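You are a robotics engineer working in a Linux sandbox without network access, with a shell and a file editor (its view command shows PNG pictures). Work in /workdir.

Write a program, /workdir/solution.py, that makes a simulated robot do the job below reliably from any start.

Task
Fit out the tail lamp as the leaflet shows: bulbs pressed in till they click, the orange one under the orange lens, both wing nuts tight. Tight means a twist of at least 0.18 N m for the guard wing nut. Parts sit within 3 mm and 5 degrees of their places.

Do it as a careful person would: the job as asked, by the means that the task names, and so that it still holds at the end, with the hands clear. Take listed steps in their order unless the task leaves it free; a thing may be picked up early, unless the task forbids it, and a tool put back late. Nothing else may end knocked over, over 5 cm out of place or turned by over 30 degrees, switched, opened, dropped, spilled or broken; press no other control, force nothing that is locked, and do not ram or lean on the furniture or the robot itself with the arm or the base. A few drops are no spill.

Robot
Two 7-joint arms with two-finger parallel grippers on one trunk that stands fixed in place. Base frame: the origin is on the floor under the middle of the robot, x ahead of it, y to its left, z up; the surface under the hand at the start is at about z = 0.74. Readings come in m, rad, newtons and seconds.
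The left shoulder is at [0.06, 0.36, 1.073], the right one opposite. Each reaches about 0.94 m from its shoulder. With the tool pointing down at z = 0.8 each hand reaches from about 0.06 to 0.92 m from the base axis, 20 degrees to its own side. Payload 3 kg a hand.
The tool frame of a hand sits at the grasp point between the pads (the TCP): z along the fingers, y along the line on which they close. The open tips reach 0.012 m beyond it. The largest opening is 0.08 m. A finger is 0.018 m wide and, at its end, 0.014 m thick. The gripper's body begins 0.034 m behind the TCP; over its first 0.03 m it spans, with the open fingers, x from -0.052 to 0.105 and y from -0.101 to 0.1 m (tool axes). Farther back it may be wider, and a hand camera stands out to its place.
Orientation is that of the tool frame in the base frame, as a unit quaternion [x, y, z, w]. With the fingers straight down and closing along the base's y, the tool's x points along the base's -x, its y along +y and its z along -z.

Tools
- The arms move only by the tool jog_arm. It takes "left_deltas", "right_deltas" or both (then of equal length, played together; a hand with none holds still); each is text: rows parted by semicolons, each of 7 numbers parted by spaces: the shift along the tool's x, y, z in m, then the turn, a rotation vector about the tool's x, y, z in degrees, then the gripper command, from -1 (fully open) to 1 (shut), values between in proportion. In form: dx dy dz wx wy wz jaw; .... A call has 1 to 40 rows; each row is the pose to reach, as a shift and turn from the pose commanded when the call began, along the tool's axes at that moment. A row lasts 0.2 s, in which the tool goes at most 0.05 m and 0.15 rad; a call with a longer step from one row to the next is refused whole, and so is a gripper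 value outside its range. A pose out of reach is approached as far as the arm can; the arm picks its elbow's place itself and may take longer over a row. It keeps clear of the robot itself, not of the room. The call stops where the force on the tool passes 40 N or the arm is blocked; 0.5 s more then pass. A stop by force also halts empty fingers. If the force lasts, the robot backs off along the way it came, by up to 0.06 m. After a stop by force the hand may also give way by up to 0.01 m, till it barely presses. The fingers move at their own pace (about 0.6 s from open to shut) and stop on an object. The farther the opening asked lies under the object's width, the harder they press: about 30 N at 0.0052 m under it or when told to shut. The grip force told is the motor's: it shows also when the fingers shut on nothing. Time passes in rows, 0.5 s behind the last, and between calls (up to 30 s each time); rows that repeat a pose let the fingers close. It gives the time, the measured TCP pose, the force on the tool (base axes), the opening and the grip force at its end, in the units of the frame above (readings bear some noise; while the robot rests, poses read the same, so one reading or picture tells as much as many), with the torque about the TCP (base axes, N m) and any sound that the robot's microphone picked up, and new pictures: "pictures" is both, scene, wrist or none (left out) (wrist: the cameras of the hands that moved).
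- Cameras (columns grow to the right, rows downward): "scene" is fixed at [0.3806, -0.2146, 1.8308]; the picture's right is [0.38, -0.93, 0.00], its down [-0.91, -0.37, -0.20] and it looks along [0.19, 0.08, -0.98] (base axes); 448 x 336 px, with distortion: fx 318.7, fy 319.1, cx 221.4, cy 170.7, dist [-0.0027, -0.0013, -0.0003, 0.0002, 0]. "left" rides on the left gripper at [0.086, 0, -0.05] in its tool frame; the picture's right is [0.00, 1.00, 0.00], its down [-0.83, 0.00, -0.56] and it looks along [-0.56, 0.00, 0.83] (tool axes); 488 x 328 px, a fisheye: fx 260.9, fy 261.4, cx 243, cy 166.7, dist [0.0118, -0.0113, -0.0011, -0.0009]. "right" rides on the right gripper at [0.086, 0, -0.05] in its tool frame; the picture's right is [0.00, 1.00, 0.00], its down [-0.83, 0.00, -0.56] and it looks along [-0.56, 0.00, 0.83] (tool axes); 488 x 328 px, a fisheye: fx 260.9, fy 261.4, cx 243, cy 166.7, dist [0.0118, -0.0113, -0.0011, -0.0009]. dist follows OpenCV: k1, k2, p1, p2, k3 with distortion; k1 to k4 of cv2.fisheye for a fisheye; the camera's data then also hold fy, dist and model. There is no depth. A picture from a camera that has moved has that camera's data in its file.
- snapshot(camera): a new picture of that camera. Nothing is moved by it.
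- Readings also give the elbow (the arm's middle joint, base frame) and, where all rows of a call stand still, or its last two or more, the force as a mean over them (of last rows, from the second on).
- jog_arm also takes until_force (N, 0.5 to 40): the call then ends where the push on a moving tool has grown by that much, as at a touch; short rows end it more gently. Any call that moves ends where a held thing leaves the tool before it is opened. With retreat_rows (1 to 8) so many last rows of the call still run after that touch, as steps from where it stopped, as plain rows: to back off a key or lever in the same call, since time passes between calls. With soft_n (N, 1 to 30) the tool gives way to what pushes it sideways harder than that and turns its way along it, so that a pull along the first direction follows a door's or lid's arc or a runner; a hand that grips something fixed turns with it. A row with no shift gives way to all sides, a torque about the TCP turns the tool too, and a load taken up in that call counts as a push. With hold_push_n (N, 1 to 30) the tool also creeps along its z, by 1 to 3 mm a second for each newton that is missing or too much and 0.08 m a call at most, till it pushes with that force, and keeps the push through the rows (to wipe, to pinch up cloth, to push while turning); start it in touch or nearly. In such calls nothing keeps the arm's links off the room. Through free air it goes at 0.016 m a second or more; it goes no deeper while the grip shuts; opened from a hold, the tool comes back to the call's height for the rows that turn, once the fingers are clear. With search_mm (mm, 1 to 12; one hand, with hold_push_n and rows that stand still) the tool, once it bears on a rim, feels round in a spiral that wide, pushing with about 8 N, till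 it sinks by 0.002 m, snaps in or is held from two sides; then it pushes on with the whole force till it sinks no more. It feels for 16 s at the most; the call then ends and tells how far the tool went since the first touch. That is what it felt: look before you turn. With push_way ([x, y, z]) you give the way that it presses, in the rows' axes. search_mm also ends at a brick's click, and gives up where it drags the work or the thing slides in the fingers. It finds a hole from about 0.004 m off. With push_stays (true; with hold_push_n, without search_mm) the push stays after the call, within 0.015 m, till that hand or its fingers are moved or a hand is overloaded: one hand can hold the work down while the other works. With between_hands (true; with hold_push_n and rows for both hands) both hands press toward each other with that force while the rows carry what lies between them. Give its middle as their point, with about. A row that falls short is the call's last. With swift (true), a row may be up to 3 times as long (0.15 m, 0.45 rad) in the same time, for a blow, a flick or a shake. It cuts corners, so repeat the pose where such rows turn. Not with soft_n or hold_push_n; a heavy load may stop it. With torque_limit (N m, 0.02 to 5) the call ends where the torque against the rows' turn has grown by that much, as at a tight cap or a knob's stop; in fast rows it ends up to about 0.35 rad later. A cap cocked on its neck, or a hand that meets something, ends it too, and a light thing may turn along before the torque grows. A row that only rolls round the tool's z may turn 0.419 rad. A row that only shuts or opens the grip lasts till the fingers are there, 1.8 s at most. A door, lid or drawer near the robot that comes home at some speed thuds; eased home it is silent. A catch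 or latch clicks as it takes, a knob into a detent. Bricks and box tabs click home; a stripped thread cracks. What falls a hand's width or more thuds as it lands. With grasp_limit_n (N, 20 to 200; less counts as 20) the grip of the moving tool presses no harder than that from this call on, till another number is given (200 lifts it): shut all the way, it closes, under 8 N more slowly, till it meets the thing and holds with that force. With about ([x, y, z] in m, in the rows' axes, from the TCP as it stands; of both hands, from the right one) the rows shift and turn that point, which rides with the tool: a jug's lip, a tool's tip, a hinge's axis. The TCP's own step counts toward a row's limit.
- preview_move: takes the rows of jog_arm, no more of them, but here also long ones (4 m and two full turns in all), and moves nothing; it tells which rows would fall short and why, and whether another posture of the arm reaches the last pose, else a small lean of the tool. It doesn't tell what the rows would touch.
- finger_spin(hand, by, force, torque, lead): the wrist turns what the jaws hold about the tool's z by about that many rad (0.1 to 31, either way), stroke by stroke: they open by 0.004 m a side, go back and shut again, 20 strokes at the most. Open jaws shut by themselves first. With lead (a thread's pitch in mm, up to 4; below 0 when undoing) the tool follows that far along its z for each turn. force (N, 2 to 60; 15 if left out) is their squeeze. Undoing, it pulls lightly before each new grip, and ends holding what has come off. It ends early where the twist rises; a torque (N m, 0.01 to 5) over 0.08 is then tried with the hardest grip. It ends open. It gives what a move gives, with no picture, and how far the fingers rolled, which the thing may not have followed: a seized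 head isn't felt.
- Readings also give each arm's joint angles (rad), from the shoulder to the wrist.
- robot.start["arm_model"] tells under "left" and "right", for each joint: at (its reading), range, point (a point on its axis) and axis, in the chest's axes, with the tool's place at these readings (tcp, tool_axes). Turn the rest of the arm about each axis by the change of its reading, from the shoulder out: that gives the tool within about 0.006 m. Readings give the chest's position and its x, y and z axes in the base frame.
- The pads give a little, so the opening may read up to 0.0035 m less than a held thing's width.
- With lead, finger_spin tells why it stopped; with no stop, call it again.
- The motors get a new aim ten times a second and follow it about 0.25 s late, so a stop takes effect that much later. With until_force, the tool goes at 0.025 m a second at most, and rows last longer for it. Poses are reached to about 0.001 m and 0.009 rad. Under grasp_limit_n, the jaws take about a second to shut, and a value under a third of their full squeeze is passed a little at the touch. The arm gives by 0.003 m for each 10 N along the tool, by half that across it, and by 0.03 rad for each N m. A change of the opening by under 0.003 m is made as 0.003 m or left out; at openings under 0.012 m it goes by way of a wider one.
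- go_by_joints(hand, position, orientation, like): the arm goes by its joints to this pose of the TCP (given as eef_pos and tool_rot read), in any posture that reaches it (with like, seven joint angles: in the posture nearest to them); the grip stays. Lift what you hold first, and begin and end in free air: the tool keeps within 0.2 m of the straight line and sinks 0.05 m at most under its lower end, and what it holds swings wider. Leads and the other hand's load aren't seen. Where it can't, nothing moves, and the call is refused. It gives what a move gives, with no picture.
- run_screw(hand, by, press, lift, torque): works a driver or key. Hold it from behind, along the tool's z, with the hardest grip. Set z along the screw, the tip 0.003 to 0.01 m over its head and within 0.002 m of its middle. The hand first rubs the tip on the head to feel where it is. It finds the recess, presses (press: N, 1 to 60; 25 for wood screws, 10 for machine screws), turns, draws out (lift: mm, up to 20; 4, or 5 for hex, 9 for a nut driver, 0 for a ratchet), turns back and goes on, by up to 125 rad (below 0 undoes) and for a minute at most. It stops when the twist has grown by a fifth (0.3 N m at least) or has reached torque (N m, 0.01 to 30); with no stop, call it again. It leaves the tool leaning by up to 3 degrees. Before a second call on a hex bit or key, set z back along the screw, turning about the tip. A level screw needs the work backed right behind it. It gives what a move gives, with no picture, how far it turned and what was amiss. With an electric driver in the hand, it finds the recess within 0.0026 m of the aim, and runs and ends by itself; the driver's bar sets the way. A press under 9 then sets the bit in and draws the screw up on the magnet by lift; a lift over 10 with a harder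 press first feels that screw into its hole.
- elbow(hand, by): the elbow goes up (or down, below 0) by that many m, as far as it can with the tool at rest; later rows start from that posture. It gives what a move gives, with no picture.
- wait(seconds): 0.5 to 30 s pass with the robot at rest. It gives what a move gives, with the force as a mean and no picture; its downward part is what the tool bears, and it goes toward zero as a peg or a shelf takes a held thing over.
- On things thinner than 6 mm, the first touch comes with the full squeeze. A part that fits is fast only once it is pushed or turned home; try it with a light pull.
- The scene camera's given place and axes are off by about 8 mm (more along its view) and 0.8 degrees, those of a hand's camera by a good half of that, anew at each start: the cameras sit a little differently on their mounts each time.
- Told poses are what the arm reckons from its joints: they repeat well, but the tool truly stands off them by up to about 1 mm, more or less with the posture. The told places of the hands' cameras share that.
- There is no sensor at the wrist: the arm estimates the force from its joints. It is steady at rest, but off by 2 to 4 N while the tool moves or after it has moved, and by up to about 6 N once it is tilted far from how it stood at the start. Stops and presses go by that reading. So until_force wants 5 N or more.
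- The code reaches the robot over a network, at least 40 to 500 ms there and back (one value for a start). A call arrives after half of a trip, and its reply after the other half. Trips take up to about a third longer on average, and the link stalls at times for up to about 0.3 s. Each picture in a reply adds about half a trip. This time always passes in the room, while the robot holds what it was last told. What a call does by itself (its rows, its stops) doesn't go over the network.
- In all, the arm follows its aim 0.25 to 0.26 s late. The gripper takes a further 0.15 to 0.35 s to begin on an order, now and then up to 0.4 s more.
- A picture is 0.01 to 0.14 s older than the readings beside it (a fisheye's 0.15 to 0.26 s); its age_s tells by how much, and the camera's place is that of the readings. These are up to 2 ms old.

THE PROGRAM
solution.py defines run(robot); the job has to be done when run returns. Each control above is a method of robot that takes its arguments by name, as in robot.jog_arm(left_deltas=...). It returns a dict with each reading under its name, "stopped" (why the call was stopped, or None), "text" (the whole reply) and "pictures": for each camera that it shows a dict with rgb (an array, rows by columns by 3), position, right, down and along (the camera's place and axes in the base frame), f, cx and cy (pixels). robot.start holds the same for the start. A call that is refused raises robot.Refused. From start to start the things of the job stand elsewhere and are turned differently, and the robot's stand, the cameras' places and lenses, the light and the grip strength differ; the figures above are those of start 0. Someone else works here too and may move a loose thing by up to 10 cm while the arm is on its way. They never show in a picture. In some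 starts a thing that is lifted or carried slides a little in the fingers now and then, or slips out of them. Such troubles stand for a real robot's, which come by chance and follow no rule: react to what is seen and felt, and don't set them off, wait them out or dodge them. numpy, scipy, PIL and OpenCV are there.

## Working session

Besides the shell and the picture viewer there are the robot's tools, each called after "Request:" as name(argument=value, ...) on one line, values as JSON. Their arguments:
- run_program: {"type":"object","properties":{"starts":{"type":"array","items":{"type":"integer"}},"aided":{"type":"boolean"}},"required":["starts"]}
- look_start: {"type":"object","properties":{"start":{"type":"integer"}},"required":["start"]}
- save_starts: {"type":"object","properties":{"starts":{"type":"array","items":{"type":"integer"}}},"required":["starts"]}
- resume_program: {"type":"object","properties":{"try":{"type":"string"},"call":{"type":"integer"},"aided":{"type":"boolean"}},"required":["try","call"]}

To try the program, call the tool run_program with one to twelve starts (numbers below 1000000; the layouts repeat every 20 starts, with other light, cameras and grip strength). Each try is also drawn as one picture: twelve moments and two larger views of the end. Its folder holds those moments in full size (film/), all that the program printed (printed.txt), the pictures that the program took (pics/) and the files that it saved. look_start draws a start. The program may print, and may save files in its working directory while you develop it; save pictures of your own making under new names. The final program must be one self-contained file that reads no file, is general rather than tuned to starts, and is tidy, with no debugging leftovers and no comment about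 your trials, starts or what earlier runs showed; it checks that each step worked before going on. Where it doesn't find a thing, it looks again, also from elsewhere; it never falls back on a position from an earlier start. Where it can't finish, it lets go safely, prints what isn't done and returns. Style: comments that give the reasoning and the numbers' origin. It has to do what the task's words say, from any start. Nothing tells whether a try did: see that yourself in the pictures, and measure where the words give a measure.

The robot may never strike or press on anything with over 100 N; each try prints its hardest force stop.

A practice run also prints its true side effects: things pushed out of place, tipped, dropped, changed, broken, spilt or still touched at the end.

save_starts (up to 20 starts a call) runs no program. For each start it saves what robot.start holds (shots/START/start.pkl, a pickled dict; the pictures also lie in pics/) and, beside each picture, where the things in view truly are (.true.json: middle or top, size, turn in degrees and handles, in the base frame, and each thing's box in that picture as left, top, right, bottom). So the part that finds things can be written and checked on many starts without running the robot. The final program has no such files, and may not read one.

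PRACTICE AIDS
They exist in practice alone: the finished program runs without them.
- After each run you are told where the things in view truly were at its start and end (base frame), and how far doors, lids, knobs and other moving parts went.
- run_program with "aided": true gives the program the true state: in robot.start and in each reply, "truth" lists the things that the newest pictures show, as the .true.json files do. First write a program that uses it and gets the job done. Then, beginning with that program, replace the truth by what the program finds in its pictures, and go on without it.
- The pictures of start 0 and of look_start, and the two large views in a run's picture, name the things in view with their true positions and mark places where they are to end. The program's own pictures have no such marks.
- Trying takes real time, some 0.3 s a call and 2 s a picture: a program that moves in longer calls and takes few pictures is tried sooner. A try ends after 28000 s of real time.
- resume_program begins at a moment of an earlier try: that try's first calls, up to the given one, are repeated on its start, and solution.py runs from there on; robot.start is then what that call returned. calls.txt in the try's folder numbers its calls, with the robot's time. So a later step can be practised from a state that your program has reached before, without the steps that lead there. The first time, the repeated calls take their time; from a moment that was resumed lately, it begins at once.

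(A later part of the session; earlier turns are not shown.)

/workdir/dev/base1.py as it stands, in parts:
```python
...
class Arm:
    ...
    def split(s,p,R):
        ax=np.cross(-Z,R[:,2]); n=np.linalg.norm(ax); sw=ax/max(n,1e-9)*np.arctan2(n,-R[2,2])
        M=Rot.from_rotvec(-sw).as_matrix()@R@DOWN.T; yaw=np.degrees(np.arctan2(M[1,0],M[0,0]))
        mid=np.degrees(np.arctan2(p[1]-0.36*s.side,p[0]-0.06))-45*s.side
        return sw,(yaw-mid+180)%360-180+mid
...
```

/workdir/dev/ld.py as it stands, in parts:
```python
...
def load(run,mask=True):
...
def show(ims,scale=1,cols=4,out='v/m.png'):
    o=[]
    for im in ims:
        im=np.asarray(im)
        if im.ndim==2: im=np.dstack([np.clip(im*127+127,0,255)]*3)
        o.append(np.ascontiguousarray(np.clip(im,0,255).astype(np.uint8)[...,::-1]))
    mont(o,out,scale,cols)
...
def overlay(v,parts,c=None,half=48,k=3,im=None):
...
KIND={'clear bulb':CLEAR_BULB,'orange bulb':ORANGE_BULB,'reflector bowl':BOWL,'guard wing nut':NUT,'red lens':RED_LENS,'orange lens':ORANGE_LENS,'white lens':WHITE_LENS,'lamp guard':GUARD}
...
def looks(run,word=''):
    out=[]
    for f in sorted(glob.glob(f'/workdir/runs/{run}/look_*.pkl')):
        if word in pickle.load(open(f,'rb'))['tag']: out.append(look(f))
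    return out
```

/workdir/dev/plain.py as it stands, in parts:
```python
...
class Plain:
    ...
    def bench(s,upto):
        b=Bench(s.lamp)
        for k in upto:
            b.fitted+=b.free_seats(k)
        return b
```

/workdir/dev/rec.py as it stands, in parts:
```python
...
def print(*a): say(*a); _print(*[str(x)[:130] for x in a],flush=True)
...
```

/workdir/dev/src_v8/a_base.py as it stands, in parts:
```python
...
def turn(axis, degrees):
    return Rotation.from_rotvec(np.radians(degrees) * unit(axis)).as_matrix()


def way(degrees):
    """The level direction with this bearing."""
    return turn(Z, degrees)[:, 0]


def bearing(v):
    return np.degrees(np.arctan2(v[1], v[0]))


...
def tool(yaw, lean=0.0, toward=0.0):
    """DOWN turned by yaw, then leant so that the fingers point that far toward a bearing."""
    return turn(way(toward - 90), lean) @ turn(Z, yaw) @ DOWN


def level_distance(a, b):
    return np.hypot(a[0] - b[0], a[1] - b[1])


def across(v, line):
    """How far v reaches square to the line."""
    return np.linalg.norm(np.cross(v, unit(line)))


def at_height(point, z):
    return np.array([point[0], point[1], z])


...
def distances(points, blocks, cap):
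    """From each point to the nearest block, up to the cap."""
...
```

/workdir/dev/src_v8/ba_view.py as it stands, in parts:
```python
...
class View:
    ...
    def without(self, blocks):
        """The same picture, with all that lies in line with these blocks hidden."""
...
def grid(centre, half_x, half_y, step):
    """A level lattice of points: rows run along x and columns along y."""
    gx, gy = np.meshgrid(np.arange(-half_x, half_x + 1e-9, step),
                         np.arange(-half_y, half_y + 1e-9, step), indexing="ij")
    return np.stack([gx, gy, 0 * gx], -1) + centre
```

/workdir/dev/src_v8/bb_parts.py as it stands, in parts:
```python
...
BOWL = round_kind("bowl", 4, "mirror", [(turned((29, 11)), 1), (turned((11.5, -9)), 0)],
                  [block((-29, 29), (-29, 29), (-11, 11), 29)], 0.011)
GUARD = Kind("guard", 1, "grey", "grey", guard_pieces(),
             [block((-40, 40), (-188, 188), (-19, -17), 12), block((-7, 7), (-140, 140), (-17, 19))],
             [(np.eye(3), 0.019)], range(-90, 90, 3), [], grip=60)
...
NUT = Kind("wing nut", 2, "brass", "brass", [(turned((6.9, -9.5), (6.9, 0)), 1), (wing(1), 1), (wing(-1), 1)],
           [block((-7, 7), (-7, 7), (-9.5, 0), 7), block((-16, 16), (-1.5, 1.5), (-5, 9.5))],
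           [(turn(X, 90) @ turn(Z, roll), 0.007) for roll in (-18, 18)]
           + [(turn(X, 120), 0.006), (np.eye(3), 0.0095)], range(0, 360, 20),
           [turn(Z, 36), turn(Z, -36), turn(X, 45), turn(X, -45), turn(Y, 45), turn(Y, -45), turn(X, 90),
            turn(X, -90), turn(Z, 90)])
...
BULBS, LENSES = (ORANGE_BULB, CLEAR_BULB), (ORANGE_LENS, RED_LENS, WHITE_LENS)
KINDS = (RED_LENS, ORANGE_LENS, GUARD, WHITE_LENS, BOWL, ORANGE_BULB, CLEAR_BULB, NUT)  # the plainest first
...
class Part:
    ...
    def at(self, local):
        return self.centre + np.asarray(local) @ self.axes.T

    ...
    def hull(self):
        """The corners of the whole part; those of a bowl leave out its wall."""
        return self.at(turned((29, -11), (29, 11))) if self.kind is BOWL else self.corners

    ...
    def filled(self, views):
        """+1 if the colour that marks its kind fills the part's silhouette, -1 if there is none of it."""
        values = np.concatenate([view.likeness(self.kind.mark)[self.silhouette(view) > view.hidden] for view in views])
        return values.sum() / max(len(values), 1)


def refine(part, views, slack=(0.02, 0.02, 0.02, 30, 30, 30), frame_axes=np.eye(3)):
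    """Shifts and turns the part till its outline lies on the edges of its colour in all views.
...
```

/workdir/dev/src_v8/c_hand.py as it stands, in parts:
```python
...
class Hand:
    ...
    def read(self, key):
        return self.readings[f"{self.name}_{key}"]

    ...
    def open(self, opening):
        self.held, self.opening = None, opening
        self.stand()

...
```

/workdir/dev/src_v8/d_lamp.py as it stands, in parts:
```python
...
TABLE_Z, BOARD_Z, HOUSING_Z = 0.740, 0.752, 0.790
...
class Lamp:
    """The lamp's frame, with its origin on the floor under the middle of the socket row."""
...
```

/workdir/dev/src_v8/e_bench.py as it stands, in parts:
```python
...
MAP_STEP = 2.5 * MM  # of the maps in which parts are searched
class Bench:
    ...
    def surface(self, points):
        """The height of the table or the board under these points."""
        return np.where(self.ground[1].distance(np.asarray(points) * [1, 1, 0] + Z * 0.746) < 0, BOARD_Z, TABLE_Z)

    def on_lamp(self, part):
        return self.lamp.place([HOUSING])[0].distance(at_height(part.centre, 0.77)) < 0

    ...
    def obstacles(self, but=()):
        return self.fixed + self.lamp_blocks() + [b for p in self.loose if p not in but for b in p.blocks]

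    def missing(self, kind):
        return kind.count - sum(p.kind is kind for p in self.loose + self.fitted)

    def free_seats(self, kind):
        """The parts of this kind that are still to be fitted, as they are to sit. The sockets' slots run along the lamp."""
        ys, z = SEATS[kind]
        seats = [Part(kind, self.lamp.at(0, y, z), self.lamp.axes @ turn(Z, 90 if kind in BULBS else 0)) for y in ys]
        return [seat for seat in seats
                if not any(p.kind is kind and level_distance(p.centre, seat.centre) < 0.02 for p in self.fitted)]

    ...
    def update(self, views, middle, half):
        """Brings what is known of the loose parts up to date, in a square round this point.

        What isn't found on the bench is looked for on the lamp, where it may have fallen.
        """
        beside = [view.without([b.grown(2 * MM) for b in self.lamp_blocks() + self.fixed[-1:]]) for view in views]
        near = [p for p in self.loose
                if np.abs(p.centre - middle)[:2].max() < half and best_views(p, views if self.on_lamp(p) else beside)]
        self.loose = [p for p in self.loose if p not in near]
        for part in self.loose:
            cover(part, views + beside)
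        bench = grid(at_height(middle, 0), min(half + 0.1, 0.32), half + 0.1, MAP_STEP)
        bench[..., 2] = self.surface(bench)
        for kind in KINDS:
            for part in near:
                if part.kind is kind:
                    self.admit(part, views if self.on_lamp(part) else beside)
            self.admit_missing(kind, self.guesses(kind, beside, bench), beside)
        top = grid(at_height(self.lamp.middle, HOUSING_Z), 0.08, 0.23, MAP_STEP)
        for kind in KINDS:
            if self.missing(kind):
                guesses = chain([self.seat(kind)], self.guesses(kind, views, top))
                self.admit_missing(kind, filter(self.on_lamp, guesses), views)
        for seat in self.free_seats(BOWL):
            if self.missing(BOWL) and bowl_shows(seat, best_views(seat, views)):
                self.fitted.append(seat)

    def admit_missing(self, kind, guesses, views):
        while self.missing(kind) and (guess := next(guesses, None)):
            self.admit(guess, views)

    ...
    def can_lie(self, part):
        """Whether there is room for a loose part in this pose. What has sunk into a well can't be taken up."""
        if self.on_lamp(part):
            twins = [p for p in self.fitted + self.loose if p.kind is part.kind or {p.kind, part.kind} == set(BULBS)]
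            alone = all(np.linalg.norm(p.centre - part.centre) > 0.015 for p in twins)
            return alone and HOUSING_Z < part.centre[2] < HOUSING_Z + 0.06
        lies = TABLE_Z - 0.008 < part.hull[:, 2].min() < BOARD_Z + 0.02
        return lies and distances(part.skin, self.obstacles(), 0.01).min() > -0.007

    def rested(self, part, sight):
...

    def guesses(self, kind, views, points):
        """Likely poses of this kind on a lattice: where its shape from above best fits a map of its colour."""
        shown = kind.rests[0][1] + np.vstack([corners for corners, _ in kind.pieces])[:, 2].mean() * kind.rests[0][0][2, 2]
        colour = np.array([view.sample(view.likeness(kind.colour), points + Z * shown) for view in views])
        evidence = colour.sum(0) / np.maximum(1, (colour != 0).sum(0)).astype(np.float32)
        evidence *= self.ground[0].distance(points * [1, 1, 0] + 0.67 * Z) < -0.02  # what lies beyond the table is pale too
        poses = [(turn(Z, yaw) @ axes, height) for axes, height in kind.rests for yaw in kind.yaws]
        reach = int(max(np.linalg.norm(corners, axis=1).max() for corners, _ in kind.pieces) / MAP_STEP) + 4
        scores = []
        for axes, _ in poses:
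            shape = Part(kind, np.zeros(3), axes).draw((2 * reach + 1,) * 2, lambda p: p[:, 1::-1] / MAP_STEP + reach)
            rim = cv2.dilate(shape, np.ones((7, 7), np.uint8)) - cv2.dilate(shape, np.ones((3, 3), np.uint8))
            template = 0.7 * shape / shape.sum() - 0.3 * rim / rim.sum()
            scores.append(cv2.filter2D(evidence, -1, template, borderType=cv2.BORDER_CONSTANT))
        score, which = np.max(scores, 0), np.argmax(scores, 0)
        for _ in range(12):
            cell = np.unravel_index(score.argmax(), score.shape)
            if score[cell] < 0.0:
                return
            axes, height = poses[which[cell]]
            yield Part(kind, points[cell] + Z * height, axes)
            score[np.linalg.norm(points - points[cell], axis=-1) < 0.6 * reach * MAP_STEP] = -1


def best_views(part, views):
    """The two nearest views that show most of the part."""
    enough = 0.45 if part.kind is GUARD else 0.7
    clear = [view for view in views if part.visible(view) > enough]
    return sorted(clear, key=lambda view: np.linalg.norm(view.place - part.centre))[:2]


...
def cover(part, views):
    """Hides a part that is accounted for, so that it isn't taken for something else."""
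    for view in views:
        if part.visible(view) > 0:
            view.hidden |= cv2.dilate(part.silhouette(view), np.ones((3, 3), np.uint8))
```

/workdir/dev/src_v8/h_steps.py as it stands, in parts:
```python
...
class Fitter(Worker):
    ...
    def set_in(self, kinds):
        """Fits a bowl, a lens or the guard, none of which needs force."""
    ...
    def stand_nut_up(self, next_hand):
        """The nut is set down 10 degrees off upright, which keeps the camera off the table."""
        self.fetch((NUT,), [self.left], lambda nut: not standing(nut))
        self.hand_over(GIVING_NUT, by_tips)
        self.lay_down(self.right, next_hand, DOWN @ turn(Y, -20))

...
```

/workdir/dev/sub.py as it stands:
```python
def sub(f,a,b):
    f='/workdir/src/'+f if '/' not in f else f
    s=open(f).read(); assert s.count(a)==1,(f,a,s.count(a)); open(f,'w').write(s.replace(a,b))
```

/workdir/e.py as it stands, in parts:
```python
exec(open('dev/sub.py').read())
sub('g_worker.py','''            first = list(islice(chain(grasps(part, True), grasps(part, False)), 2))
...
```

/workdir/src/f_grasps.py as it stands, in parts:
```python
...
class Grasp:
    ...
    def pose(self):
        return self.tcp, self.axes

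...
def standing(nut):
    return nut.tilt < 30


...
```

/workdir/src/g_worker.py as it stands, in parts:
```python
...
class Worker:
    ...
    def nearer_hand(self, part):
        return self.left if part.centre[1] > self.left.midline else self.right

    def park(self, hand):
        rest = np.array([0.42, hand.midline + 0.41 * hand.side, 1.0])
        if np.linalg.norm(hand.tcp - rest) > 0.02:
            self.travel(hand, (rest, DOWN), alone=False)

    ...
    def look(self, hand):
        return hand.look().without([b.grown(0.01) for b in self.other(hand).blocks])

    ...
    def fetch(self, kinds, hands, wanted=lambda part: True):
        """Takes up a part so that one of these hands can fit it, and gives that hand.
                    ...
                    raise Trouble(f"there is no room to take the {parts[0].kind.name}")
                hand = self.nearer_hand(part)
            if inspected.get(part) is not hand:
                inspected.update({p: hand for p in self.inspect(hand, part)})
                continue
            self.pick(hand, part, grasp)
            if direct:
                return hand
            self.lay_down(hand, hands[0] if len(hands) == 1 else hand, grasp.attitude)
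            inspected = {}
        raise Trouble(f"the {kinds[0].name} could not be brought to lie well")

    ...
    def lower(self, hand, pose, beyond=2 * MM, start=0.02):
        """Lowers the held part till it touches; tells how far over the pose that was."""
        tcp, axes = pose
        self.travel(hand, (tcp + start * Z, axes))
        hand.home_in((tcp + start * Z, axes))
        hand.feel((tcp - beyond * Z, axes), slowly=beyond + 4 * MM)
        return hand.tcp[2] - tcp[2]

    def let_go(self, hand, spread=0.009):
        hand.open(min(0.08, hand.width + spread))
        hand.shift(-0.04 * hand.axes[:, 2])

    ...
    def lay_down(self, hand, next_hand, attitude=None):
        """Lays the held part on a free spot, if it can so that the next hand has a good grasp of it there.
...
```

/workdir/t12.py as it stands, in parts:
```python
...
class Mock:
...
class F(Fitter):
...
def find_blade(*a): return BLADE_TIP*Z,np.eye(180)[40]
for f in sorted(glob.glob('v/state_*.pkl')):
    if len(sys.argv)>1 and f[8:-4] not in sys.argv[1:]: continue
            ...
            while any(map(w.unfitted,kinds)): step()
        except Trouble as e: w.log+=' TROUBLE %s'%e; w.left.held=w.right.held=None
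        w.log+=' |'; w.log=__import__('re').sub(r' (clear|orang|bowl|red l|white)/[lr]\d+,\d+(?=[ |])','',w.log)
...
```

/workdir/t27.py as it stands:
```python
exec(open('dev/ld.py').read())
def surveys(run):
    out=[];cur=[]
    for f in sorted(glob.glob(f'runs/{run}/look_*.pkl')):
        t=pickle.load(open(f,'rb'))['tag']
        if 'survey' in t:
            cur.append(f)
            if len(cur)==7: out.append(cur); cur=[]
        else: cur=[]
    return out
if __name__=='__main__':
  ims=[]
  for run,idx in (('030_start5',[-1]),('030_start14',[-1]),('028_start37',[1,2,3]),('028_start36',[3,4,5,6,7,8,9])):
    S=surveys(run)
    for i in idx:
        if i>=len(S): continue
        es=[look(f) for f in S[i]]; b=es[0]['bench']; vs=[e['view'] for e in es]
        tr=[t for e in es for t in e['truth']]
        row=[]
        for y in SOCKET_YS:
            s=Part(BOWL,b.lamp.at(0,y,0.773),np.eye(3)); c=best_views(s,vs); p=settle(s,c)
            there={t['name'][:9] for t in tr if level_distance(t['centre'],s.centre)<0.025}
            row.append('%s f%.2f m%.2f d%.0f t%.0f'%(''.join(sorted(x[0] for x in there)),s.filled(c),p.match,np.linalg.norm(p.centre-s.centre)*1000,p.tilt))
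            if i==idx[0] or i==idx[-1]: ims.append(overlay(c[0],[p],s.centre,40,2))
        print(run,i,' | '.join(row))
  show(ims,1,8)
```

```bash
cd /workdir && cat > t42.py <<'EOF'
# dead ends: one part is put elsewhere, then its stage is played in the kinematic mock
src=open('t12.py').read(); exec(src[:src.index("for f in sorted(glob.glob('v/state_*.pkl'))")])
seed,N=int(sys.argv[1]),int(sys.argv[2]); only=sys.argv[3:]; rng=np.random.default_rng(seed); files=sorted(glob.glob('v/state_*.pkl'))
STAGES=[BULBS,(BOWL,),LENSES,(GUARD,),(NUT,)]
import io,contextlib
def trial(f,stage):
    H,yaw,ps=pickle.load(open(f,'rb')); m=Mock(); w=m.w=F(m); w.log=''
    b=w.bench=Bench(Lamp(H,yaw)); w.left.midline=w.right.midline=H[1]; b.loose=[Part(KINDS[k],c,a) for k,c,a in ps]
    for kinds in STAGES[:stage]:
        for k in kinds: b.fitted+=b.free_seats(k); b.loose=[p for p in b.loose if p.kind is not k]
    kinds=STAGES[stage]; mine=[p for p in b.loose if p.kind in kinds]
    if not mine: return None
    p=mine[rng.integers(len(mine))]; b.loose.remove(p)
    for q in mine:
        if q is not p and rng.random()<0.8: b.loose.remove(q); b.fitted.append(b.seat(q.kind))
    base=p.centre; lane=rng.random()<0.3
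    for _ in range(300):
        axes,h=p.kind.rests[rng.integers(len(p.kind.rests))]
        if lane and p.kind is not GUARD: base=b.lamp.at(rng.choice([0.125,-0.13]),rng.uniform(-0.2,0.3),0)
        c=base+way(rng.uniform(0,360))*rng.uniform(0.02,0.1); c=at_height(c,b.surface(c)+h)
        q=Part(p.kind,c,turn(Z,90*0+rng.uniform(-8,8))@p.axes if p.kind is GUARD else turn(Z,rng.uniform(0,360))@axes)
        if distances(q.skin,b.obstacles(),0.01).min()>0.002 and distances(q.hull,b.ground,0.01).min()>-0.001: break
    else: return None
    b.loose.append(q); desc='%s at %s tilt %.0f yaw %.0f'%(q.kind.name,(q.centre-H)[:2].round(3),q.tilt,bearing(q.axes[:,0]))
    step=[w.fit_bulb,lambda:w.set_in((BOWL,)),lambda:w.set_in(LENSES),lambda:w.set_in((GUARD,)),w.fit_nut][stage]
    def fit_nut():
        seat=b.seat(NUT); hand=w.nearer_hand(seat)
        if not any(x.kind is NUT and standing(x) for x in b.loose): w.stand_nut_up(hand)
        h=w.fetch((NUT,),[hand],standing); w.lower(h,(seat.at(0.02*Z),tool(-90*h.side))); w.let_go(h); b.fitted.append(seat)
    if stage==4: step=fit_nut
    w.survey=lambda:None
    for hnd in w.hands: w.park(hnd)
    out=io.StringIO()
    with contextlib.redirect_stdout(out):
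        try:
            while any(map(w.unfitted,kinds)): step()
            res=None
        except Trouble as e: res='TROUBLE %s'%e
    if res or '!!' in out.getvalue(): print(f[8:-4],'Hx %.2f'%H[0],desc,'|',res,out.getvalue()[:80].replace('\n',' '),'|',w.log[-170:],flush=True)
    return res is None
n=ok=0; t0=time.time()
for i in range(N):
    stage=int(rng.choice([int(x) for x in only] or [0,1,2,3,4,4])); r=trial(files[rng.integers(len(files))],stage)
    if r is not None: n+=1; ok+=r
print('ok',ok,'of',n,'%.0fs'%(time.time()-t0))
EOF
export OMP_NUM_THREADS=1 OPENBLAS_NUM_THREADS=1; (timeout 540 python3 t42.py 1 90 > v/mc1.txt 2>&1 &) ; timeout 540 python3 t42.py 2 60 4 > v/mc2.txt 2>&1; sleep 5; cut -c1-330 v/mc1.txt v/mc2.txt
```

```text
12 Hx 0.65 wing nut at [0.29  0.328] tilt 0 yaw 158 | TROUBLE there is no room to take the wing nut  | 
9 Hx 0.60 wing nut at [0.159 0.339] tilt 0 yaw -89 | TROUBLE the wing nut could not be brought to lie well  | 1.1s) wing /l20,0>(0.13,0.16 t73 1.0s) wing /l20,0>(0.13,0.16 t73 1.1s) wing /l20,0>(0.13,0.16 t73 1.0s) wing /l20,0>(0.13,0.16 t73 1.0s) wing /l20,0>(0.13,0.16 t73 1.1s)
ok 60 of 60 213s
```

```bash
cd /workdir && export OMP_NUM_THREADS=1 OPENBLAS_NUM_THREADS=1; timeout 560 python3 t42.py 3 130 0 1 2 3 > v/mc2.txt 2>&1; cut -c1-300 v/mc1.txt v/mc2.txt
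```

```text
12 Hx 0.65 wing nut at [0.29  0.328] tilt 0 yaw 158 | TROUBLE there is no room to take the wing nut  | 
9 Hx 0.60 wing nut at [0.159 0.339] tilt 0 yaw -89 | TROUBLE the wing nut could not be brought to lie well  | 1.1s) wing /l20,0>(0.13,0.16 t73 1.0s) wing /l20,0>(0.13,0.16 t73 1.1s) wing /l20,0>(0.13,0.16 t73 1.0s) wing /l20,0>(0.13,0.16 t73 1.0s) wing /l20,0>(0.13,0.16 t73 1.1s)
6 Hx 0.60 bowl at [-0.06  -0.235] tilt 0 yaw 164 | TROUBLE there is no room to take the bowl  |  bowl/r57,0
ok 87 of 90 226s
1 Hx 0.60 clear bulb at [-0.026  0.219] tilt 90 yaw -169 | TROUBLE there is no room to take the clear bulb  |  clear/l19,0
12 Hx 0.65 bowl at [-0.172  0.233] tilt 0 yaw 162 | TROUBLE the bowl could not be brought to lie well  | 4 t0 1.0s) bowl/l57,0>(-0.13,0.24 t0 1.0s) bowl/l57,0>(-0.13,0.24 t0 1.1s) bowl/l57,0>(-0.13,0.24 t0 0.9s) bowl/l57,0>(-0.13,0.24 t0 1.0s) bowl/l57,0>(-0.13,0.24 t0 1.0s)
5 Hx 0.65 bowl at [-0.011 -0.4  ] tilt 0 yaw -142 | TROUBLE there is no room to take the bowl  |  bowl/r57,0
ok 127 of 130 279s
```

```bash
cd /workdir && cat > e1.py <<'EOF'
exec(open('dev/sub.py').read())
sub('src/g_worker.py','''            self.lay_down(hand, hands[0] if len(hands) == 1 else hand, grasp.attitude)
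''','''            seat = self.bench.seat(part.kind)
            self.lay_down(hand, min(hands, key=lambda h: level_distance(h.shoulder, seat.centre)), grasp.attitude)
''')
EOF
python3 e1.py; cat > t43.py <<'EOF'
exec(open('dev/ld.py').read())
rows=[];ims=[]
for d in sorted(glob.glob('runs/03[0-3]_start*')):
    run=d[5:]
    for e in looks(run,'pick/'):
        b,h,v=e['bench'],e['h'],e['view']
        if not b.loose: continue
        tgt=h.tcp+0.045*h.axes[:,2]; part=min(b.loose,key=lambda p:np.linalg.norm(p.centre-tgt))
        ts=[t for t in e['truth'] if KIND.get(t['name']) is part.kind]
        err=min([level_distance(t['centre'],part.centre) for t in ts],default=1)
        out=[]
        for mask in (0,1):
            w=v.without([])
            if mask:
                for p in b.loose+b.fitted:
                    if p is not part and p.kind not in (BOWL,*BULBS)*(p in b.fitted): cover(p,[w])
            a=refine(part,[w],(0.01,0.01,0.001,3,3,20)); out+=[a.match,across(a.centre-part.centre,part.centre-v.place)*1000]
        rows.append((part.kind.name,err*1000,*out))
        if min(out[0],out[2])<0.45 or max(out[1],out[3])>2:
            print(run,e['file'][-8:-4],part.kind.name,'tilt %.0f'%part.tilt,'err %.0f'%(err*1000),np.round(out,2)); ims.append(overlay(v,[part],part.centre,half=90,k=1))
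print(len(rows))
for k in KINDS:
    r=np.array([x[1:] for x in rows if x[0]==k.name and x[1]<6]); print(k.name,len(r),np.percentile(r[:,1],[0,5,50]),np.percentile(r[:,2],[50,95,100]),'|',np.percentile(r[:,3],[0,5,50]),np.percentile(r[:,4],[50,95,100]))
show(ims,1,7)
EOF
python3 t43.py
```

```text
030_start10 0157 clear bulb tilt 90 err 81 [0.   2.17 0.   2.17]
031_start36 0271 clear bulb tilt 90 err 0 [0.7  2.12 0.7  2.12]
032_start31 0201 clear bulb tilt 90 err 0 [0.69 2.23 0.69 2.23]
032_start37 0094 clear bulb tilt 109 err 0 [0.86 3.41 0.85 3.34]
033_start21 0097 clear bulb tilt 90 err 94 [0.01 0.95 0.01 0.95]
033_start21 1401 wing nut tilt 123 err 3 [0.27 2.86 0.27 2.86]
033_start22 0268 clear bulb tilt 8 err 2 [0.75 2.8  0.75 2.8 ]
033_start22 0864 wing nut tilt 0 err 1 [0.75 0.54 0.   0.  ]
033_start22 0893 wing nut tilt 0 err 1 [0.74 0.28 0.   0.  ]
033_start22 0924 wing nut tilt 0 err 1 [0.74 0.52 0.   0.  ]
033_start23 0961 guard tilt 0 err 1 [0.54 1.13 0.69 4.55]
033_start26 0820 orange lens tilt 0 err 1 [0.42 3.93 0.6  3.75]
033_start26 0850 orange lens tilt 0 err 1 [0.39 3.56 0.6  3.14]
033_start26 0875 guard tilt 0 err 2 [0.85 2.13 0.85 2.13]
033_start38 0246 clear bulb tilt 90 err 7 [0.51 3.07 0.72 3.11]
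033_start40 0402 orange bulb tilt 90 err 1 [0.65 2.04 0.65 2.04]
464
red lens 52 [0.656 0.667 0.77 ] [0.576 1.05  1.167] | [0.656 0.667 0.775] [0.576 1.05  1.167]
orange lens 21 [0.391 0.422 0.835] [0.553 3.562 3.931] | [0.595 0.602 0.835] [0.553 3.139 3.746]
guard 31 [0.537 0.759 0.867] [0.841 1.56  2.129] | [0.686 0.762 0.867] [0.841 1.853 4.553]
white lens 21 [0.781 0.795 0.815] [0.439 0.692 0.999] | [0.781 0.795 0.815] [0.439 0.692 0.999]
bowl 82 [0.677 0.797 0.905] [0.382 0.951 1.968] | [0.72  0.797 0.908] [0.382 0.951 1.968]
orange bulb 34 [0.508 0.618 0.852] [0.529 1.704 2.036] | [0.508 0.632 0.852] [0.529 1.704 2.036]
clear bulb 101 [0.692 0.702 0.912] [0.431 1.208 3.413] | [0.692 0.702 0.914] [0.431 1.208 3.342]
wing nut 115 [0.271 0.687 0.844] [0.535 1.351 2.864] | [0.    0.633 0.844] [0.52  1.351 2.864]
```

```bash
cd /workdir && grep -n "" runs/033_start22/log.txt | sed -n '/DROP wing/,$p' | cut -d: -f2- | cut -c1-190 | head -60; echo; sed -n '/DROP/,$p' runs/033_start23/log.txt | cut -c1-170 | head -24
```

```text
[ 1286 1604] DROP wing nut left at [0.554  0.1975 0.8318] lamp [0.001 0.177] w 0.0 call 750
[ 1286 1604] Trouble: the wing nut was dropped.
[ 1286 1604] RECOVER call 750
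[ 1314 1628] survey missing [('clear bulb', 1), ('wing nut', 1)] call 769
[ 1314 1628]    loose []
[ 1314 1628] == set_nut_on  call 769
[ 1327 1637]   inspect left ['wing nut at [0.7131 0.3747 0.7601] tilt 90 m0.82 roll -25 | err [0.1 0.7 1.1] true tilt 90 yaw 171.0']
[ 1327 1637]   pick left wing nut call 774 tcp [0.7119 0.3738 0.7668] lean 9 open 28 w 17 cost 0.0 feel 3
[ 1348 1673]     shut left 0.0171 22.8 z 0.7654 F [-0.3, 0.6, 1.6]
[ 1350 1681]   hand_over call 784
[ 1377 1713]     shut right 0.0304 32.9 z 0.8541 F [-5.1, -0.3, -0.2]
[ 1380 1717]   lay_down right wing nut lean 20 call 798
[ 1398 1735]     lowered right over -0.7 xy err [-0.2 -0.2] at [ 0.3736 -0.0206  0.7591]
[ 1412 1746]   inspect left ['wing nut at [ 0.3744 -0.0242  0.7495] tilt 0 m0.87 roll 0 | err [ 1.4 -0.2  0.5] true tilt 0 yaw 20.0']
[ 1412 1746]   pick left wing nut call 815 tcp [ 0.3744 -0.0242  0.7535] lean 0 open 23 w 14 cost 0.4 feel 0
[ 1426 1754]     shut left 0.0133 21.5 z 0.7532 F [0.9, -0.4, -0.3]
[ 1440 1773]     lowered left over 6.8 xy err [ 0.1 -0.4] at [0.5538 0.198  0.8252]
[ 1446 1818]     push {'hold_push_n': 6, 'search_mm': 2.5} tcp [0.5549 0.1979 0.832 ] F [0.5, -0.1, -0.3] w 0.0133
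[ 1452 1880]     push {'hold_push_n': 6, 'search_mm': 2.5} tcp [0.5537 0.1983 0.8307] F [-0.2, 0.9, 0.9] w 0.0133
[ 1457 1928]     push {'hold_push_n': 6, 'search_mm': 2.5} tcp [0.5544 0.1983 0.8303] F [0.8, -1.8, -0.7] w 0.0133
[ 1457 1928] Trouble: the wing nut did not go onto its stud.
[ 1457 1928] RECOVER call 833
[ 1458 1936]   lay_down left wing nut lean False call 834
[ 1466 1948]     lowered left over 0.3 xy err [0.3 0.2] at [0.6783 0.1805 0.7652]
[ 1493 1987] survey missing [] call 856
[ 1493 1987]    loose [('clear bulb', [0.582, 0.187, 0.798], 90), ('wing nut', [0.554, 0.199, 0.814], 19)]
[ 1493 1987] == set_nut_on  call 856
[ 1504 1996]   inspect left ['wing nut at [0.554  0.1968 0.8133] tilt 0 m0.70 roll -0 | err [-0.   0.8  0.3] true tilt 0 yaw 67.0']
[ 1504 1996]   pick left wing nut call 861 tcp [0.554  0.1968 0.8173] lean 0 open 23 w 14 cost 0.0 feel 0
[ 1516 2009]     shut left 0.0131 21.7 z 0.8171 F [1.2, -1.6, -0.1]
[ 1516 2023]    stopped: stopped in row 3 (left hand): the held thing left the tool; the commanded pose is now the measured one call 867
[ 1517 2023] Trouble: the wing nut slipped out of the left hand.
[ 1517 2023] RECOVER call 867
[ 1546 2044] LAMP MOVED [-2.4991  1.0527] 0.4962396699961051
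[ 1546 2047] survey missing [('clear bulb', 1)] call 885
[ 1546 2047]    loose [('wing nut', [0.552, 0.197, 0.815], 0)]
[ 1546 2047] == set_nut_on  call 885
[ 1559 2057]   inspect left ['wing nut at [0.5518 0.1973 0.8137] tilt 0 m0.71 roll -0 | err [0.8 0.3 0.7] true tilt 0 yaw 68.0']
[ 1559 2057]   pick left wing nut call 890 tcp [0.5518 0.1973 0.8177] lean 0 open 23 w 14 cost 0.0 feel 0
[ 1572 2070]     shut left 0.0133 21.9 z 0.8181 F [1.1, 0.3, -0.4]
[ 1572 2083]    stopped: stopped in row 3 (left hand): the held thing left the tool; the commanded pose is now the measured one call 896
[ 1574 2083] Trouble: the wing nut slipped out of the left hand.
[ 1574 2083] RECOVER call 896
[ 1598 2102] LAMP MOVED [-1.3107  0.353 ] 0.7162715181033963
[ 1598 2105] survey missing [('clear bulb', 1)] call 914
[ 1598 2105]    loose [('wing nut', [0.548, 0.198, 0.815], 10)]
[ 1598 2105] == set_nut_on  call 914
[ 1611 2115]   inspect left ['wing nut at [0.5478 0.1977 0.8134] tilt 0 m0.71 roll -0 | err [0.8 0.7 0.4] true tilt 0 yaw 69.0']
[ 1611 2115]   pick left wing nut call 919 tcp [0.5478 0.1977 0.8174] lean 0 open 23 w 14 cost 0.0 feel 0
[ 1627 2130]     shut left 0.0133 21.8 z 0.8175 F [1.5, 0.8, -0.8]
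[ 1627 2144]    stopped: stopped in row 3 (left hand): the held thing left the tool; the commanded pose is now the measured one call 927
[ 1628 2144] Trouble: the wing nut slipped out of the left hand.
[ 1628 2144] GAVE UP wing nut
[ 1628 2144] RECOVER call 927
[ 1655 2163] LAMP MOVED [-2.0748  0.6228] 0.5160271633317053
[ 1655 2166] survey missing [('clear bulb', 1)] call 945
[ 1655 2166]    loose [('wing nut', [0.544, 0.201, 0.814], 27)]
[ 1661 2169] END 946

[  151  145] DROP clear bulb right at [0.5483 0.0126 0.8159] lamp [-0.005  0.042] w 0.0 call 83
[  151  145] Trouble: the clear bulb was dropped.
[  151  145] RECOVER call 83
[  178  168] survey missing [] call 101
[  178  168]    loose [('orange lens', [0.66, -0.076, 0.776], 19), ('clear bulb', [0.557, 0.018, 0.794], 43)]
[  178  168] == fit_bulb  call 101
[  186  176]   inspect left LOST clear bulb at [0.5568 0.0175 0.7937] tilt 43 m0.53 | err [-0.2 -3.5  4.7] true tilt 62 yaw 144.0
[  193  182]   inspect left LOST clear bulb at [0.5193 0.129  0.8006] tilt 90 m0.51 | err [70.3 54.  50.6] true tilt 90 yaw -50.0
[  201  189]   inspect left ['clear bulb at [0.4607 0.3129 0.75  ] tilt 90 m0.92 | err [-0.3  0.9 -0. ] true tilt 90 yaw 148.0']
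[  201  189]   pick left clear bulb call 113 tcp [0.4575 0.3078 0.754 ] lean 0 open 28 w 19 cost 0.0 feel 0
[  212  197]     shut left 0.019 24.5 z 0.7539 F [0.1, 1.0, 1.2]
[  213  199]   hand_over call 119
[  215  201]    REFUSED go_by_joints it found no way there; nothing moved after call 120 (array([ 10.,   1.,  -3., 156.,  -0.,  23.,  66.]), array([  39.,   16.,    0.,  
[  238  228]     shut right 0.0186 30.9 z 0.8639 F [-0.4, -0.7, -2.1]
[  245  236]     blade 145 [ 0.6 -1. ] 0.41/0.027
[  249  242]     blade 145 [-1.4  0.8] 0.53/0.027
[  266  263]     lowered right over 15.6 xy err [-0.1 -0.2] at [0.5488 0.0121 0.8131]
[  266  263] Trouble: the bulb met something 16 mm over its socket.
[  266  263] RECOVER call 144
[  267  267]   lay_down right clear bulb lean 45 call 145
[  280  281]     lowered right over 0.7 xy err [ 0.1 -0. ] at [0.4178 0.0204 0.7732]
[  304  304] survey missing [('clear bulb', 1)] call 171
[  304  304]    loose []
[  304  304] == fit_bulb  call 171
```

```bash
cd /workdir && cat > e1.py <<'EOF'
exec(open('dev/sub.py').read())
sub('e_bench.py','''        top = grid(at_height(self.lamp.middle, HOUSING_Z), 0.08, 0.23, MAP_STEP)
        for kind in KINDS:
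            if self.missing(kind):
                guesses = chain([self.seat(kind)], self.guesses(kind, views, top))
                self.admit_missing(kind, filter(self.on_lamp, guesses), views)
''','''        for kind in KINDS:
            self.admit_missing(kind, self.guesses_on_lamp(kind, views), views)
''')
sub('e_bench.py','''        """Whether there is room for a loose part in this pose. What has sunk into a well can't be taken up."""
        if self.on_lamp(part):
            twins = [p for p in self.fitted + self.loose if p.kind is part.kind or {p.kind, part.kind} == set(BULBS)]
            alone = all(np.linalg.norm(p.centre - part.centre) > 0.015 for p in twins)
            return alone and HOUSING_Z < part.centre[2] < HOUSING_Z + 0.06
        lies = TABLE_Z - 0.008 < part.hull[:, 2].min() < BOARD_Z + 0.02
        return lies and distances(part.skin, self.obstacles(), 0.01).min() > -0.007
''','''        """Whether a loose part can be in this pose. What sits in its socket or well or on its stud isn't loose."""
        has_room = distances(part.skin, self.obstacles(), 0.01).min() > -0.007
        if not self.on_lamp(part):
            return has_room and TABLE_Z - 0.008 < part.hull[:, 2].min() < BOARD_Z + 0.02
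        off_seat = min(level_distance(part.centre, seat.centre) for seat in self.free_seats(part.kind))
        if part.kind in BULBS:
            return 0.006 < off_seat < 0.022 and abs(part.centre[2] - HOUSING_Z) < 0.008 and 30 < part.tilt < 80
        if part.kind is NUT:
            return has_room and off_seat > 0.005 and HOUSING_Z < part.centre[2] < HOUSING_Z + 0.06
        alone = all(np.linalg.norm(p.centre - part.centre) > 0.015 for p in self.fitted + self.loose if p.kind is part.kind)
        return alone and HOUSING_Z < part.centre[2] < HOUSING_Z + 0.06
''')
sub('e_bench.py','''    def guesses(self, kind, views, points):
''','''    def guesses_on_lamp(self, kind, views):
        """Likely poses of what has slipped over the lamp. A bulb only stays there leaning in a well, dome on the rim."""
        if kind in BULBS:
            leaning = [Part(kind, seat.centre + 0.013 * way(b) + 0.002 * Z, turn(way(b + 90), 55))
                       for seat, b in product(self.free_seats(kind), range(0, 360, 20))]
            yield from sorted(leaning, key=lambda part: -part.filled(views))[:3]
        else:
            top = grid(at_height(self.lamp.middle, HOUSING_Z), 0.08, 0.23, MAP_STEP)
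            yield from filter(self.on_lamp, chain([self.seat(kind)], self.guesses(kind, views, top)))

    def guesses(self, kind, views, points):
''')
EOF
python3 e1.py; cat > t44.py <<'EOF'
exec(open('t27.py').read().split("if __name__")[0])
ims=[]
for run in sys.argv[1:]:
    for S in surveys(run):
        es=[look(f) for f in S]; b=es[0]['bench']; tr=[]
        for e in es:
            for t in e['truth']:
                if t['name'] in KIND and not any(o['name']==t['name'] and np.linalg.norm(np.subtract(o['centre'],t['centre']))<0.003 for o in tr): tr.append(t)
        odd=[t for t in tr if ('bulb' in t['name'] or 'nut' in t['name']) and b.on_lamp(Part(NUT,np.array(t['centre']),np.eye(3))) and not any(p.kind is KIND[t['name']] and level_distance(p.centre,t['centre'])<0.006 for p in b.fitted)]
        if not odd: continue
        vs=[e['view'] for e in es]; t0=time.time(); b.update([v.without([]) for v in vs],b.lamp.at(0,0,0),0.6)
        print(run,S[0][-8:-4],[(t['name'],np.round(np.array(t['centre'])-b.lamp.middle*[1,1,0],3).tolist(),t['tilt']) for t in odd],'found',[(p.kind.name,np.round(p.centre-b.lamp.middle*[1,1,0],3).tolist(),round(p.tilt),round(p.match,2)) for p in b.loose if b.on_lamp(p)],'miss',[k.name for k in KINDS if b.missing(k)],flush=True)
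        for t in odd[:1]:
            c=np.array(t['centre']); ims+=[overlay(v,[p for p in b.loose if b.on_lamp(p)],c,half=40,k=2) for v in best_views(Part(NUT,c,np.eye(3)),vs)]
show(ims[:48],1,8)
EOF
python3 t44.py 033_start21 033_start22 033_start23 033_start26 033_start38 033_start40 | cut -c1-260
```

```text
033_start21 0178 [('orange bulb', [-0.001, 0.111, 0.789], 47)] found [('orange bulb', [-0.002, 0.113, 0.79], 53, np.float64(0.78))] miss []
033_start21 0298 [('orange bulb', [-0.001, 0.111, 0.789], 47)] found [('orange bulb', [-0.002, 0.112, 0.792], 54, np.float64(0.78))] miss []
033_start21 0317 [('orange bulb', [-0.001, 0.111, 0.789], 47)] found [('orange bulb', [-0.003, 0.112, 0.793], 52, np.float64(0.75))] miss []
033_start21 0346 [('orange bulb', [0.0, 0.108, 0.782], 94)] found [('orange bulb', [-0.006, 0.121, 0.782], 47, np.float64(0.58))] miss []
033_start21 0361 [('orange bulb', [0.0, 0.108, 0.782], 94)] found [('orange bulb', [-0.006, 0.121, 0.782], 48, np.float64(0.57))] miss []
033_start21 0378 [('orange bulb', [0.0, 0.108, 0.782], 94)] found [] miss ['orange bulb']
033_start21 0393 [('orange bulb', [0.0, 0.108, 0.782], 94)] found [('orange bulb', [-0.001, 0.119, 0.783], 44, np.float64(0.58))] miss []
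033_start21 0410 [('orange bulb', [0.0, 0.108, 0.782], 94)] found [] miss ['orange bulb']
033_start21 0448 [('orange bulb', [-0.02, 0.113, 0.782], 95), ('clear bulb', [-0.017, 0.046, 0.787], 0), ('clear bulb', [-0.005, -0.121, 0.787], 0), ('clear bulb', [-0.011, -0.038, 0.787], 0)] found [] miss ['orange bulb']
033_start21 0596 [('orange bulb', [-0.007, 0.108, 0.782], 95)] found [('red lens', [-0.003, 0.044, 0.801], 0, np.float64(0.77))] miss ['orange bulb']
033_start21 0665 [('orange bulb', [-0.007, 0.108, 0.782], 95)] found [('red lens', [-0.003, 0.04, 0.807], 0, np.float64(0.92))] miss ['orange bulb']
033_start21 0694 [('orange bulb', [-0.007, 0.108, 0.782], 95)] found [('red lens', [-0.003, 0.041, 0.806], 0, np.float64(0.89))] miss ['orange bulb']
033_start21 0792 [('orange bulb', [-0.007, 0.108, 0.782], 92)] found [] miss ['orange bulb']
033_start21 0832 [('orange bulb', [-0.007, 0.108, 0.782], 93)] found [] miss ['orange bulb']
033_start21 0883 [('orange bulb', [-0.007, 0.109, 0.782], 93)] found [] miss ['guard', 'orange bulb']
033_start21 0899 [('orange bulb', [-0.007, 0.109, 0.782], 93)] found [] miss ['guard', 'orange bulb']
033_start21 0916 [('orange bulb', [-0.007, 0.109, 0.782], 93)] found [] miss ['guard', 'orange bulb']
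033_start21 0931 [('orange bulb', [-0.007, 0.109, 0.782], 93)] found [] miss ['guard', 'orange bulb']
033_start21 0948 [('orange bulb', [-0.007, 0.109, 0.782], 93)] found [] miss ['guard', 'orange bulb']
033_start21 0963 [('orange bulb', [-0.007, 0.109, 0.782], 93)] found [] miss ['guard', 'orange bulb']
033_start21 0980 [('orange bulb', [-0.007, 0.109, 0.782], 93)] found [] miss ['guard', 'orange bulb']
033_start21 0995 [('orange bulb', [-0.007, 0.109, 0.782], 93)] found [] miss ['guard', 'orange bulb']
033_start21 1012 [('orange bulb', [-0.007, 0.109, 0.782], 93)] found [] miss ['guard', 'orange bulb']
033_start21 1061 [('orange bulb', [-0.007, 0.109, 0.782], 93)] found [] miss ['guard', 'orange bulb']
033_start21 1131 [('orange bulb', [-0.007, 0.109, 0.782], 93)] found [] miss ['guard', 'orange bulb', 'wing nut']
033_start21 1362 [('orange bulb', [-0.007, 0.109, 0.782], 93)] found [('wing nut', [-0.013, 0.176, 0.806], 0, np.float64(0.62))] miss ['guard', 'orange bulb']
033_start21 1380 [('orange bulb', [-0.007, 0.109, 0.782], 93)] found [] miss ['guard', 'orange bulb']
033_start21 1406 [('orange bulb', [-0.007, 0.109, 0.782], 93)] found [] miss ['guard', 'orange bulb']
033_start21 1434 [('orange bulb', [-0.008, 0.109, 0.782], 90)] found [] miss ['guard', 'orange bulb']
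033_start22 0098 [('clear bulb', [-0.0, 0.041, 0.788], 0)] found [] miss ['clear bulb']
033_start22 0166 [('clear bulb', [-0.0, 0.041, 0.788], 0)] found [] miss ['clear bulb']
033_start22 0247 [('clear bulb', [-0.0, 0.041, 0.788], 0)] found [] miss ['clear bulb']
033_start22 0273 [('clear bulb', [-0.0, 0.041, 0.788], 0)] found [] miss ['clear bulb']
033_start22 0376 [('clear bulb', [0.001, 0.041, 0.788], 0)] found [] miss ['clear bulb']
033_start22 0446 [('clear bulb', [0.001, 0.041, 0.788], 0)] found [] miss ['clear bulb']
033_start22 0531 [('clear bulb', [-0.0, 0.041, 0.788], 1)] found [('red lens', [0.031, 0.071, 0.806], 11, np.float64(0.78))] miss ['clear bulb']
033_start22 0663 [('clear bulb', [-0.0, 0.041, 0.788], 0)] found [] miss ['clear bulb']
033_start22 0755 [('clear bulb', [-0.0, 0.041, 0.788], 0), ('guard wing nut', [0.001, 0.175, 0.813], 0)] found [] miss ['clear bulb', 'wing nut']
033_start22 0842 [('clear bulb', [-0.0, 0.041, 0.788], 0), ('guard wing nut', [0.001, 0.175, 0.813], 0)] found [] miss ['clear bulb', 'wing nut']
033_start22 0872 [('clear bulb', [-0.001, 0.041, 0.788], 0), ('guard wing nut', [-0.002, 0.176, 0.813], 0)] found [] miss ['clear bulb', 'wing nut']
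033_start22 0901 [('clear bulb', [-0.001, 0.041, 0.788], 0), ('guard wing nut', [-0.004, 0.175, 0.813], 0)] found [('wing nut', [-0.003, 0.171, 0.805], 0, np.float64(0.52))] miss ['clear bulb']
033_start22 0932 [('clear bulb', [-0.003, 0.042, 0.788], 0), ('guard wing nut', [-0.006, 0.175, 0.813], 0)] found [] miss ['wing nut']
033_start23 0088 [('clear bulb', [0.004, 0.051, 0.789], 62)] found [('clear bulb', [0.004, 0.052, 0.788], 63, np.float64(0.82))] miss []
033_start23 0158 [('clear bulb', [0.008, 0.05, 0.789], 62)] found [('clear bulb', [0.007, 0.051, 0.79], 57, np.float64(0.88))] miss []
033_start23 0223 [('clear bulb', [0.008, 0.05, 0.789], 61)] found [('clear bulb', [0.008, 0.051, 0.788], 63, np.float64(0.81))] miss []
033_start23 0355 [('clear bulb', [0.008, 0.05, 0.789], 61)] found [('clear bulb', [0.009, 0.051, 0.788], 63, np.float64(0.8))] miss []
033_start23 0444 [('clear bulb', [0.009, 0.05, 0.789], 60)] found [('clear bulb', [0.01, 0.05, 0.789], 61, np.float64(0.83))] miss []
033_start23 0504 [('clear bulb', [0.009, 0.05, 0.789], 60)] found [('clear bulb', [0.009, 0.05, 0.789], 59, np.float64(0.86))] miss []
033_start23 0553 [('clear bulb', [-0.016, 0.048, 0.782], 93)] found [] miss ['clear bulb']
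033_start23 0596 [('clear bulb', [-0.016, 0.048, 0.782], 91)] found [] miss ['clear bulb']
033_start23 0645 [('clear bulb', [-0.016, 0.048, 0.781], 82)] found [] miss ['clear bulb']
033_start23 0696 [('clear bulb', [-0.015, 0.048, 0.782], 84)] found [] miss ['clear bulb']
033_start23 0737 [('clear bulb', [-0.015, 0.048, 0.782], 85)] found [('red lens', [0.001, 0.042, 0.802], 0, np.float64(0.76))] miss ['clear bulb']
033_start23 0800 [('clear bulb', [-0.016, 0.048, 0.781], 83)] found [] miss ['clear bulb']
033_start23 0939 [('clear bulb', [-0.016, 0.048, 0.782], 83)] found [('guard', [0.001, 0.0, 0.818], 0, np.float64(0.65))] miss ['clear bulb']
033_start26 0155 [('clear bulb', [0.0, -0.042, 0.787], 0)] found [('clear bulb', [-0.001, -0.034, 0.788], 35, np.float64(0.57))] miss []
033_start26 0294 [('clear bulb', [0.0, -0.042, 0.787], 0)] found [] miss ['clear bulb']
033_start26 0352 [('clear bulb', [0.0, -0.042, 0.787], 0)] found [] miss ['clear bulb']
033_start26 0449 [('clear bulb', [0.0, -0.042, 0.787], 0)] found [] miss ['clear bulb']
033_start26 0542 [('clear bulb', [0.0, -0.042, 0.787], 0)] found [] miss ['clear bulb']
033_start26 0611 [('clear bulb', [0.0, -0.042, 0.787], 0)] found [] miss ['clear bulb']
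033_start26 0691 [('clear bulb', [0.0, -0.042, 0.787], 0)] found [] miss ['clear bulb']
033_start26 0739 [('clear bulb', [0.0, -0.042, 0.787], 0)] found [] miss ['clear bulb']
033_start26 0777 [('clear bulb', [0.0, -0.042, 0.787], 0)] found [] miss ['clear bulb']
033_start26 0824 [('clear bulb', [0.0, -0.042, 0.787], 0)] found [] miss ['clear bulb']
033_start26 0854 [('clear bulb', [0.0, -0.042, 0.787], 0)] found [] miss ['clear bulb']
033_start26 0889 [('clear bulb', [0.0, -0.042, 0.787], 0)] found [] miss ['clear bulb']
033_start26 0958 [('clear bulb', [0.0, -0.042, 0.787], 0)] found [] miss ['clear bulb']
033_start38 0143 [('clear bulb', [0.013, 0.042, 0.789], 45)] found [('clear bulb', [0.014, 0.042, 0.789], 49, np.float64(0.67))] miss []
033_start38 0224 [('clear bulb', [0.014, 0.042, 0.788], 44), ('clear bulb', [-0.015, 0.05, 0.793], 52)] found [('clear bulb', [0.015, 0.042, 0.79], 45, np.float64(0.69)), ('clear bulb', [-0.015, 0.049, 0.795], 56, np.float64(0.89))] miss []
033_start38 0251 [('clear bulb', [0.014, 0.042, 0.788], 44), ('clear bulb', [-0.015, 0.05, 0.793], 52)] found [('clear bulb', [-0.014, 0.05, 0.793], 54, np.float64(0.76)), ('clear bulb', [0.016, 0.042, 0.791], 45, np.float64(0.91))] miss []
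033_start38 0421 [('clear bulb', [0.015, 0.042, 0.788], 44)] found [('clear bulb', [0.016, 0.042, 0.789], 48, np.float64(0.71))] miss []
033_start38 0525 [('clear bulb', [0.015, 0.042, 0.788], 44), ('clear bulb', [-0.018, 0.042, 0.785], 16)] found [('clear bulb', [0.016, 0.042, 0.79], 47, np.float64(0.78))] miss ['clear bulb']
033_start38 0604 [('clear bulb', [0.014, 0.043, 0.79], 52), ('clear bulb', [-0.018, 0.042, 0.785], 17)] found [('clear bulb', [0.015, 0.042, 0.79], 52, np.float64(0.77))] miss ['clear bulb']
033_start38 0654 [('clear bulb', [0.013, 0.041, 0.789], 56), ('clear bulb', [-0.018, 0.042, 0.785], 11)] found [('clear bulb', [0.014, 0.041, 0.791], 61, np.float64(0.77))] miss ['clear bulb']
033_start38 0707 [('clear bulb', [0.012, 0.041, 0.789], 60), ('clear bulb', [-0.019, 0.042, 0.786], 7)] found [('clear bulb', [0.013, 0.041, 0.79], 65, np.float64(0.75))] miss ['clear bulb']
033_start38 0759 [('clear bulb', [0.01, 0.038, 0.788], 66), ('clear bulb', [-0.02, 0.043, 0.785], 0)] found [('clear bulb', [0.01, 0.038, 0.79], 64, np.float64(0.76))] miss ['clear bulb']
033_start38 0800 [('clear bulb', [0.014, 0.036, 0.784], 104), ('clear bulb', [-0.019, 0.043, 0.785], 1)] found [('red lens', [-0.005, 0.041, 0.809], 19, np.float64(0.75))] miss ['clear bulb']
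033_start38 0949 [('clear bulb', [0.01, 0.035, 0.784], 91), ('clear bulb', [-0.014, 0.042, 0.784], 35)] found [] miss ['guard', 'bowl', 'clear bulb']
033_start38 0965 [('clear bulb', [0.01, 0.035, 0.784], 91), ('clear bulb', [-0.014, 0.042, 0.784], 35)] found [] miss ['guard', 'bowl', 'clear bulb']
033_start38 0982 [('clear bulb', [0.01, 0.035, 0.784], 91), ('clear bulb', [-0.014, 0.042, 0.784], 35)] found [] miss ['guard', 'bowl', 'clear bulb']
033_start38 0997 [('clear bulb', [0.01, 0.035, 0.784], 91), ('clear bulb', [-0.014, 0.042, 0.784], 35)] found [] miss ['guard', 'bowl', 'clear bulb']
033_start38 1014 [('clear bulb', [0.01, 0.035, 0.784], 91), ('clear bulb', [-0.014, 0.042, 0.784], 35)] found [] miss ['guard', 'clear bulb']
033_start38 1029 [('clear bulb', [0.01, 0.035, 0.784], 91), ('clear bulb', [-0.014, 0.042, 0.784], 35)] found [] miss ['guard', 'clear bulb']
033_start38 1046 [('clear bulb', [0.01, 0.035, 0.784], 91), ('clear bulb', [-0.014, 0.042, 0.784], 35)] found [] miss ['guard', 'bowl', 'clear bulb']
033_start38 1061 [('clear bulb', [0.01, 0.035, 0.784], 91), ('clear bulb', [-0.014, 0.042, 0.784], 35)] found [] miss ['guard', 'bowl', 'clear bulb']
033_start38 1078 [('clear bulb', [0.01, 0.035, 0.784], 91), ('clear bulb', [-0.014, 0.042, 0.784], 35)] found [] miss ['guard', 'bowl', 'clear bulb']
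033_start38 1113 [('clear bulb', [0.01, 0.035, 0.784], 91), ('clear bulb', [-0.014, 0.042, 0.784], 35)] found [] miss ['guard', 'bowl', 'clear bulb']
033_start38 1150 [('clear bulb', [0.01, 0.035, 0.784], 91), ('clear bulb', [-0.014, 0.042, 0.784], 35)] found [] miss ['guard', 'clear bulb']
033_start38 1243 [('clear bulb', [0.01, 0.035, 0.784], 91), ('clear bulb', [-0.014, 0.042, 0.784], 35)] found [] miss ['guard', 'bowl', 'clear bulb']
033_start40 0130 [('orange bulb', [-0.0, 0.128, 0.788], 0)] found [] miss ['orange bulb']
```

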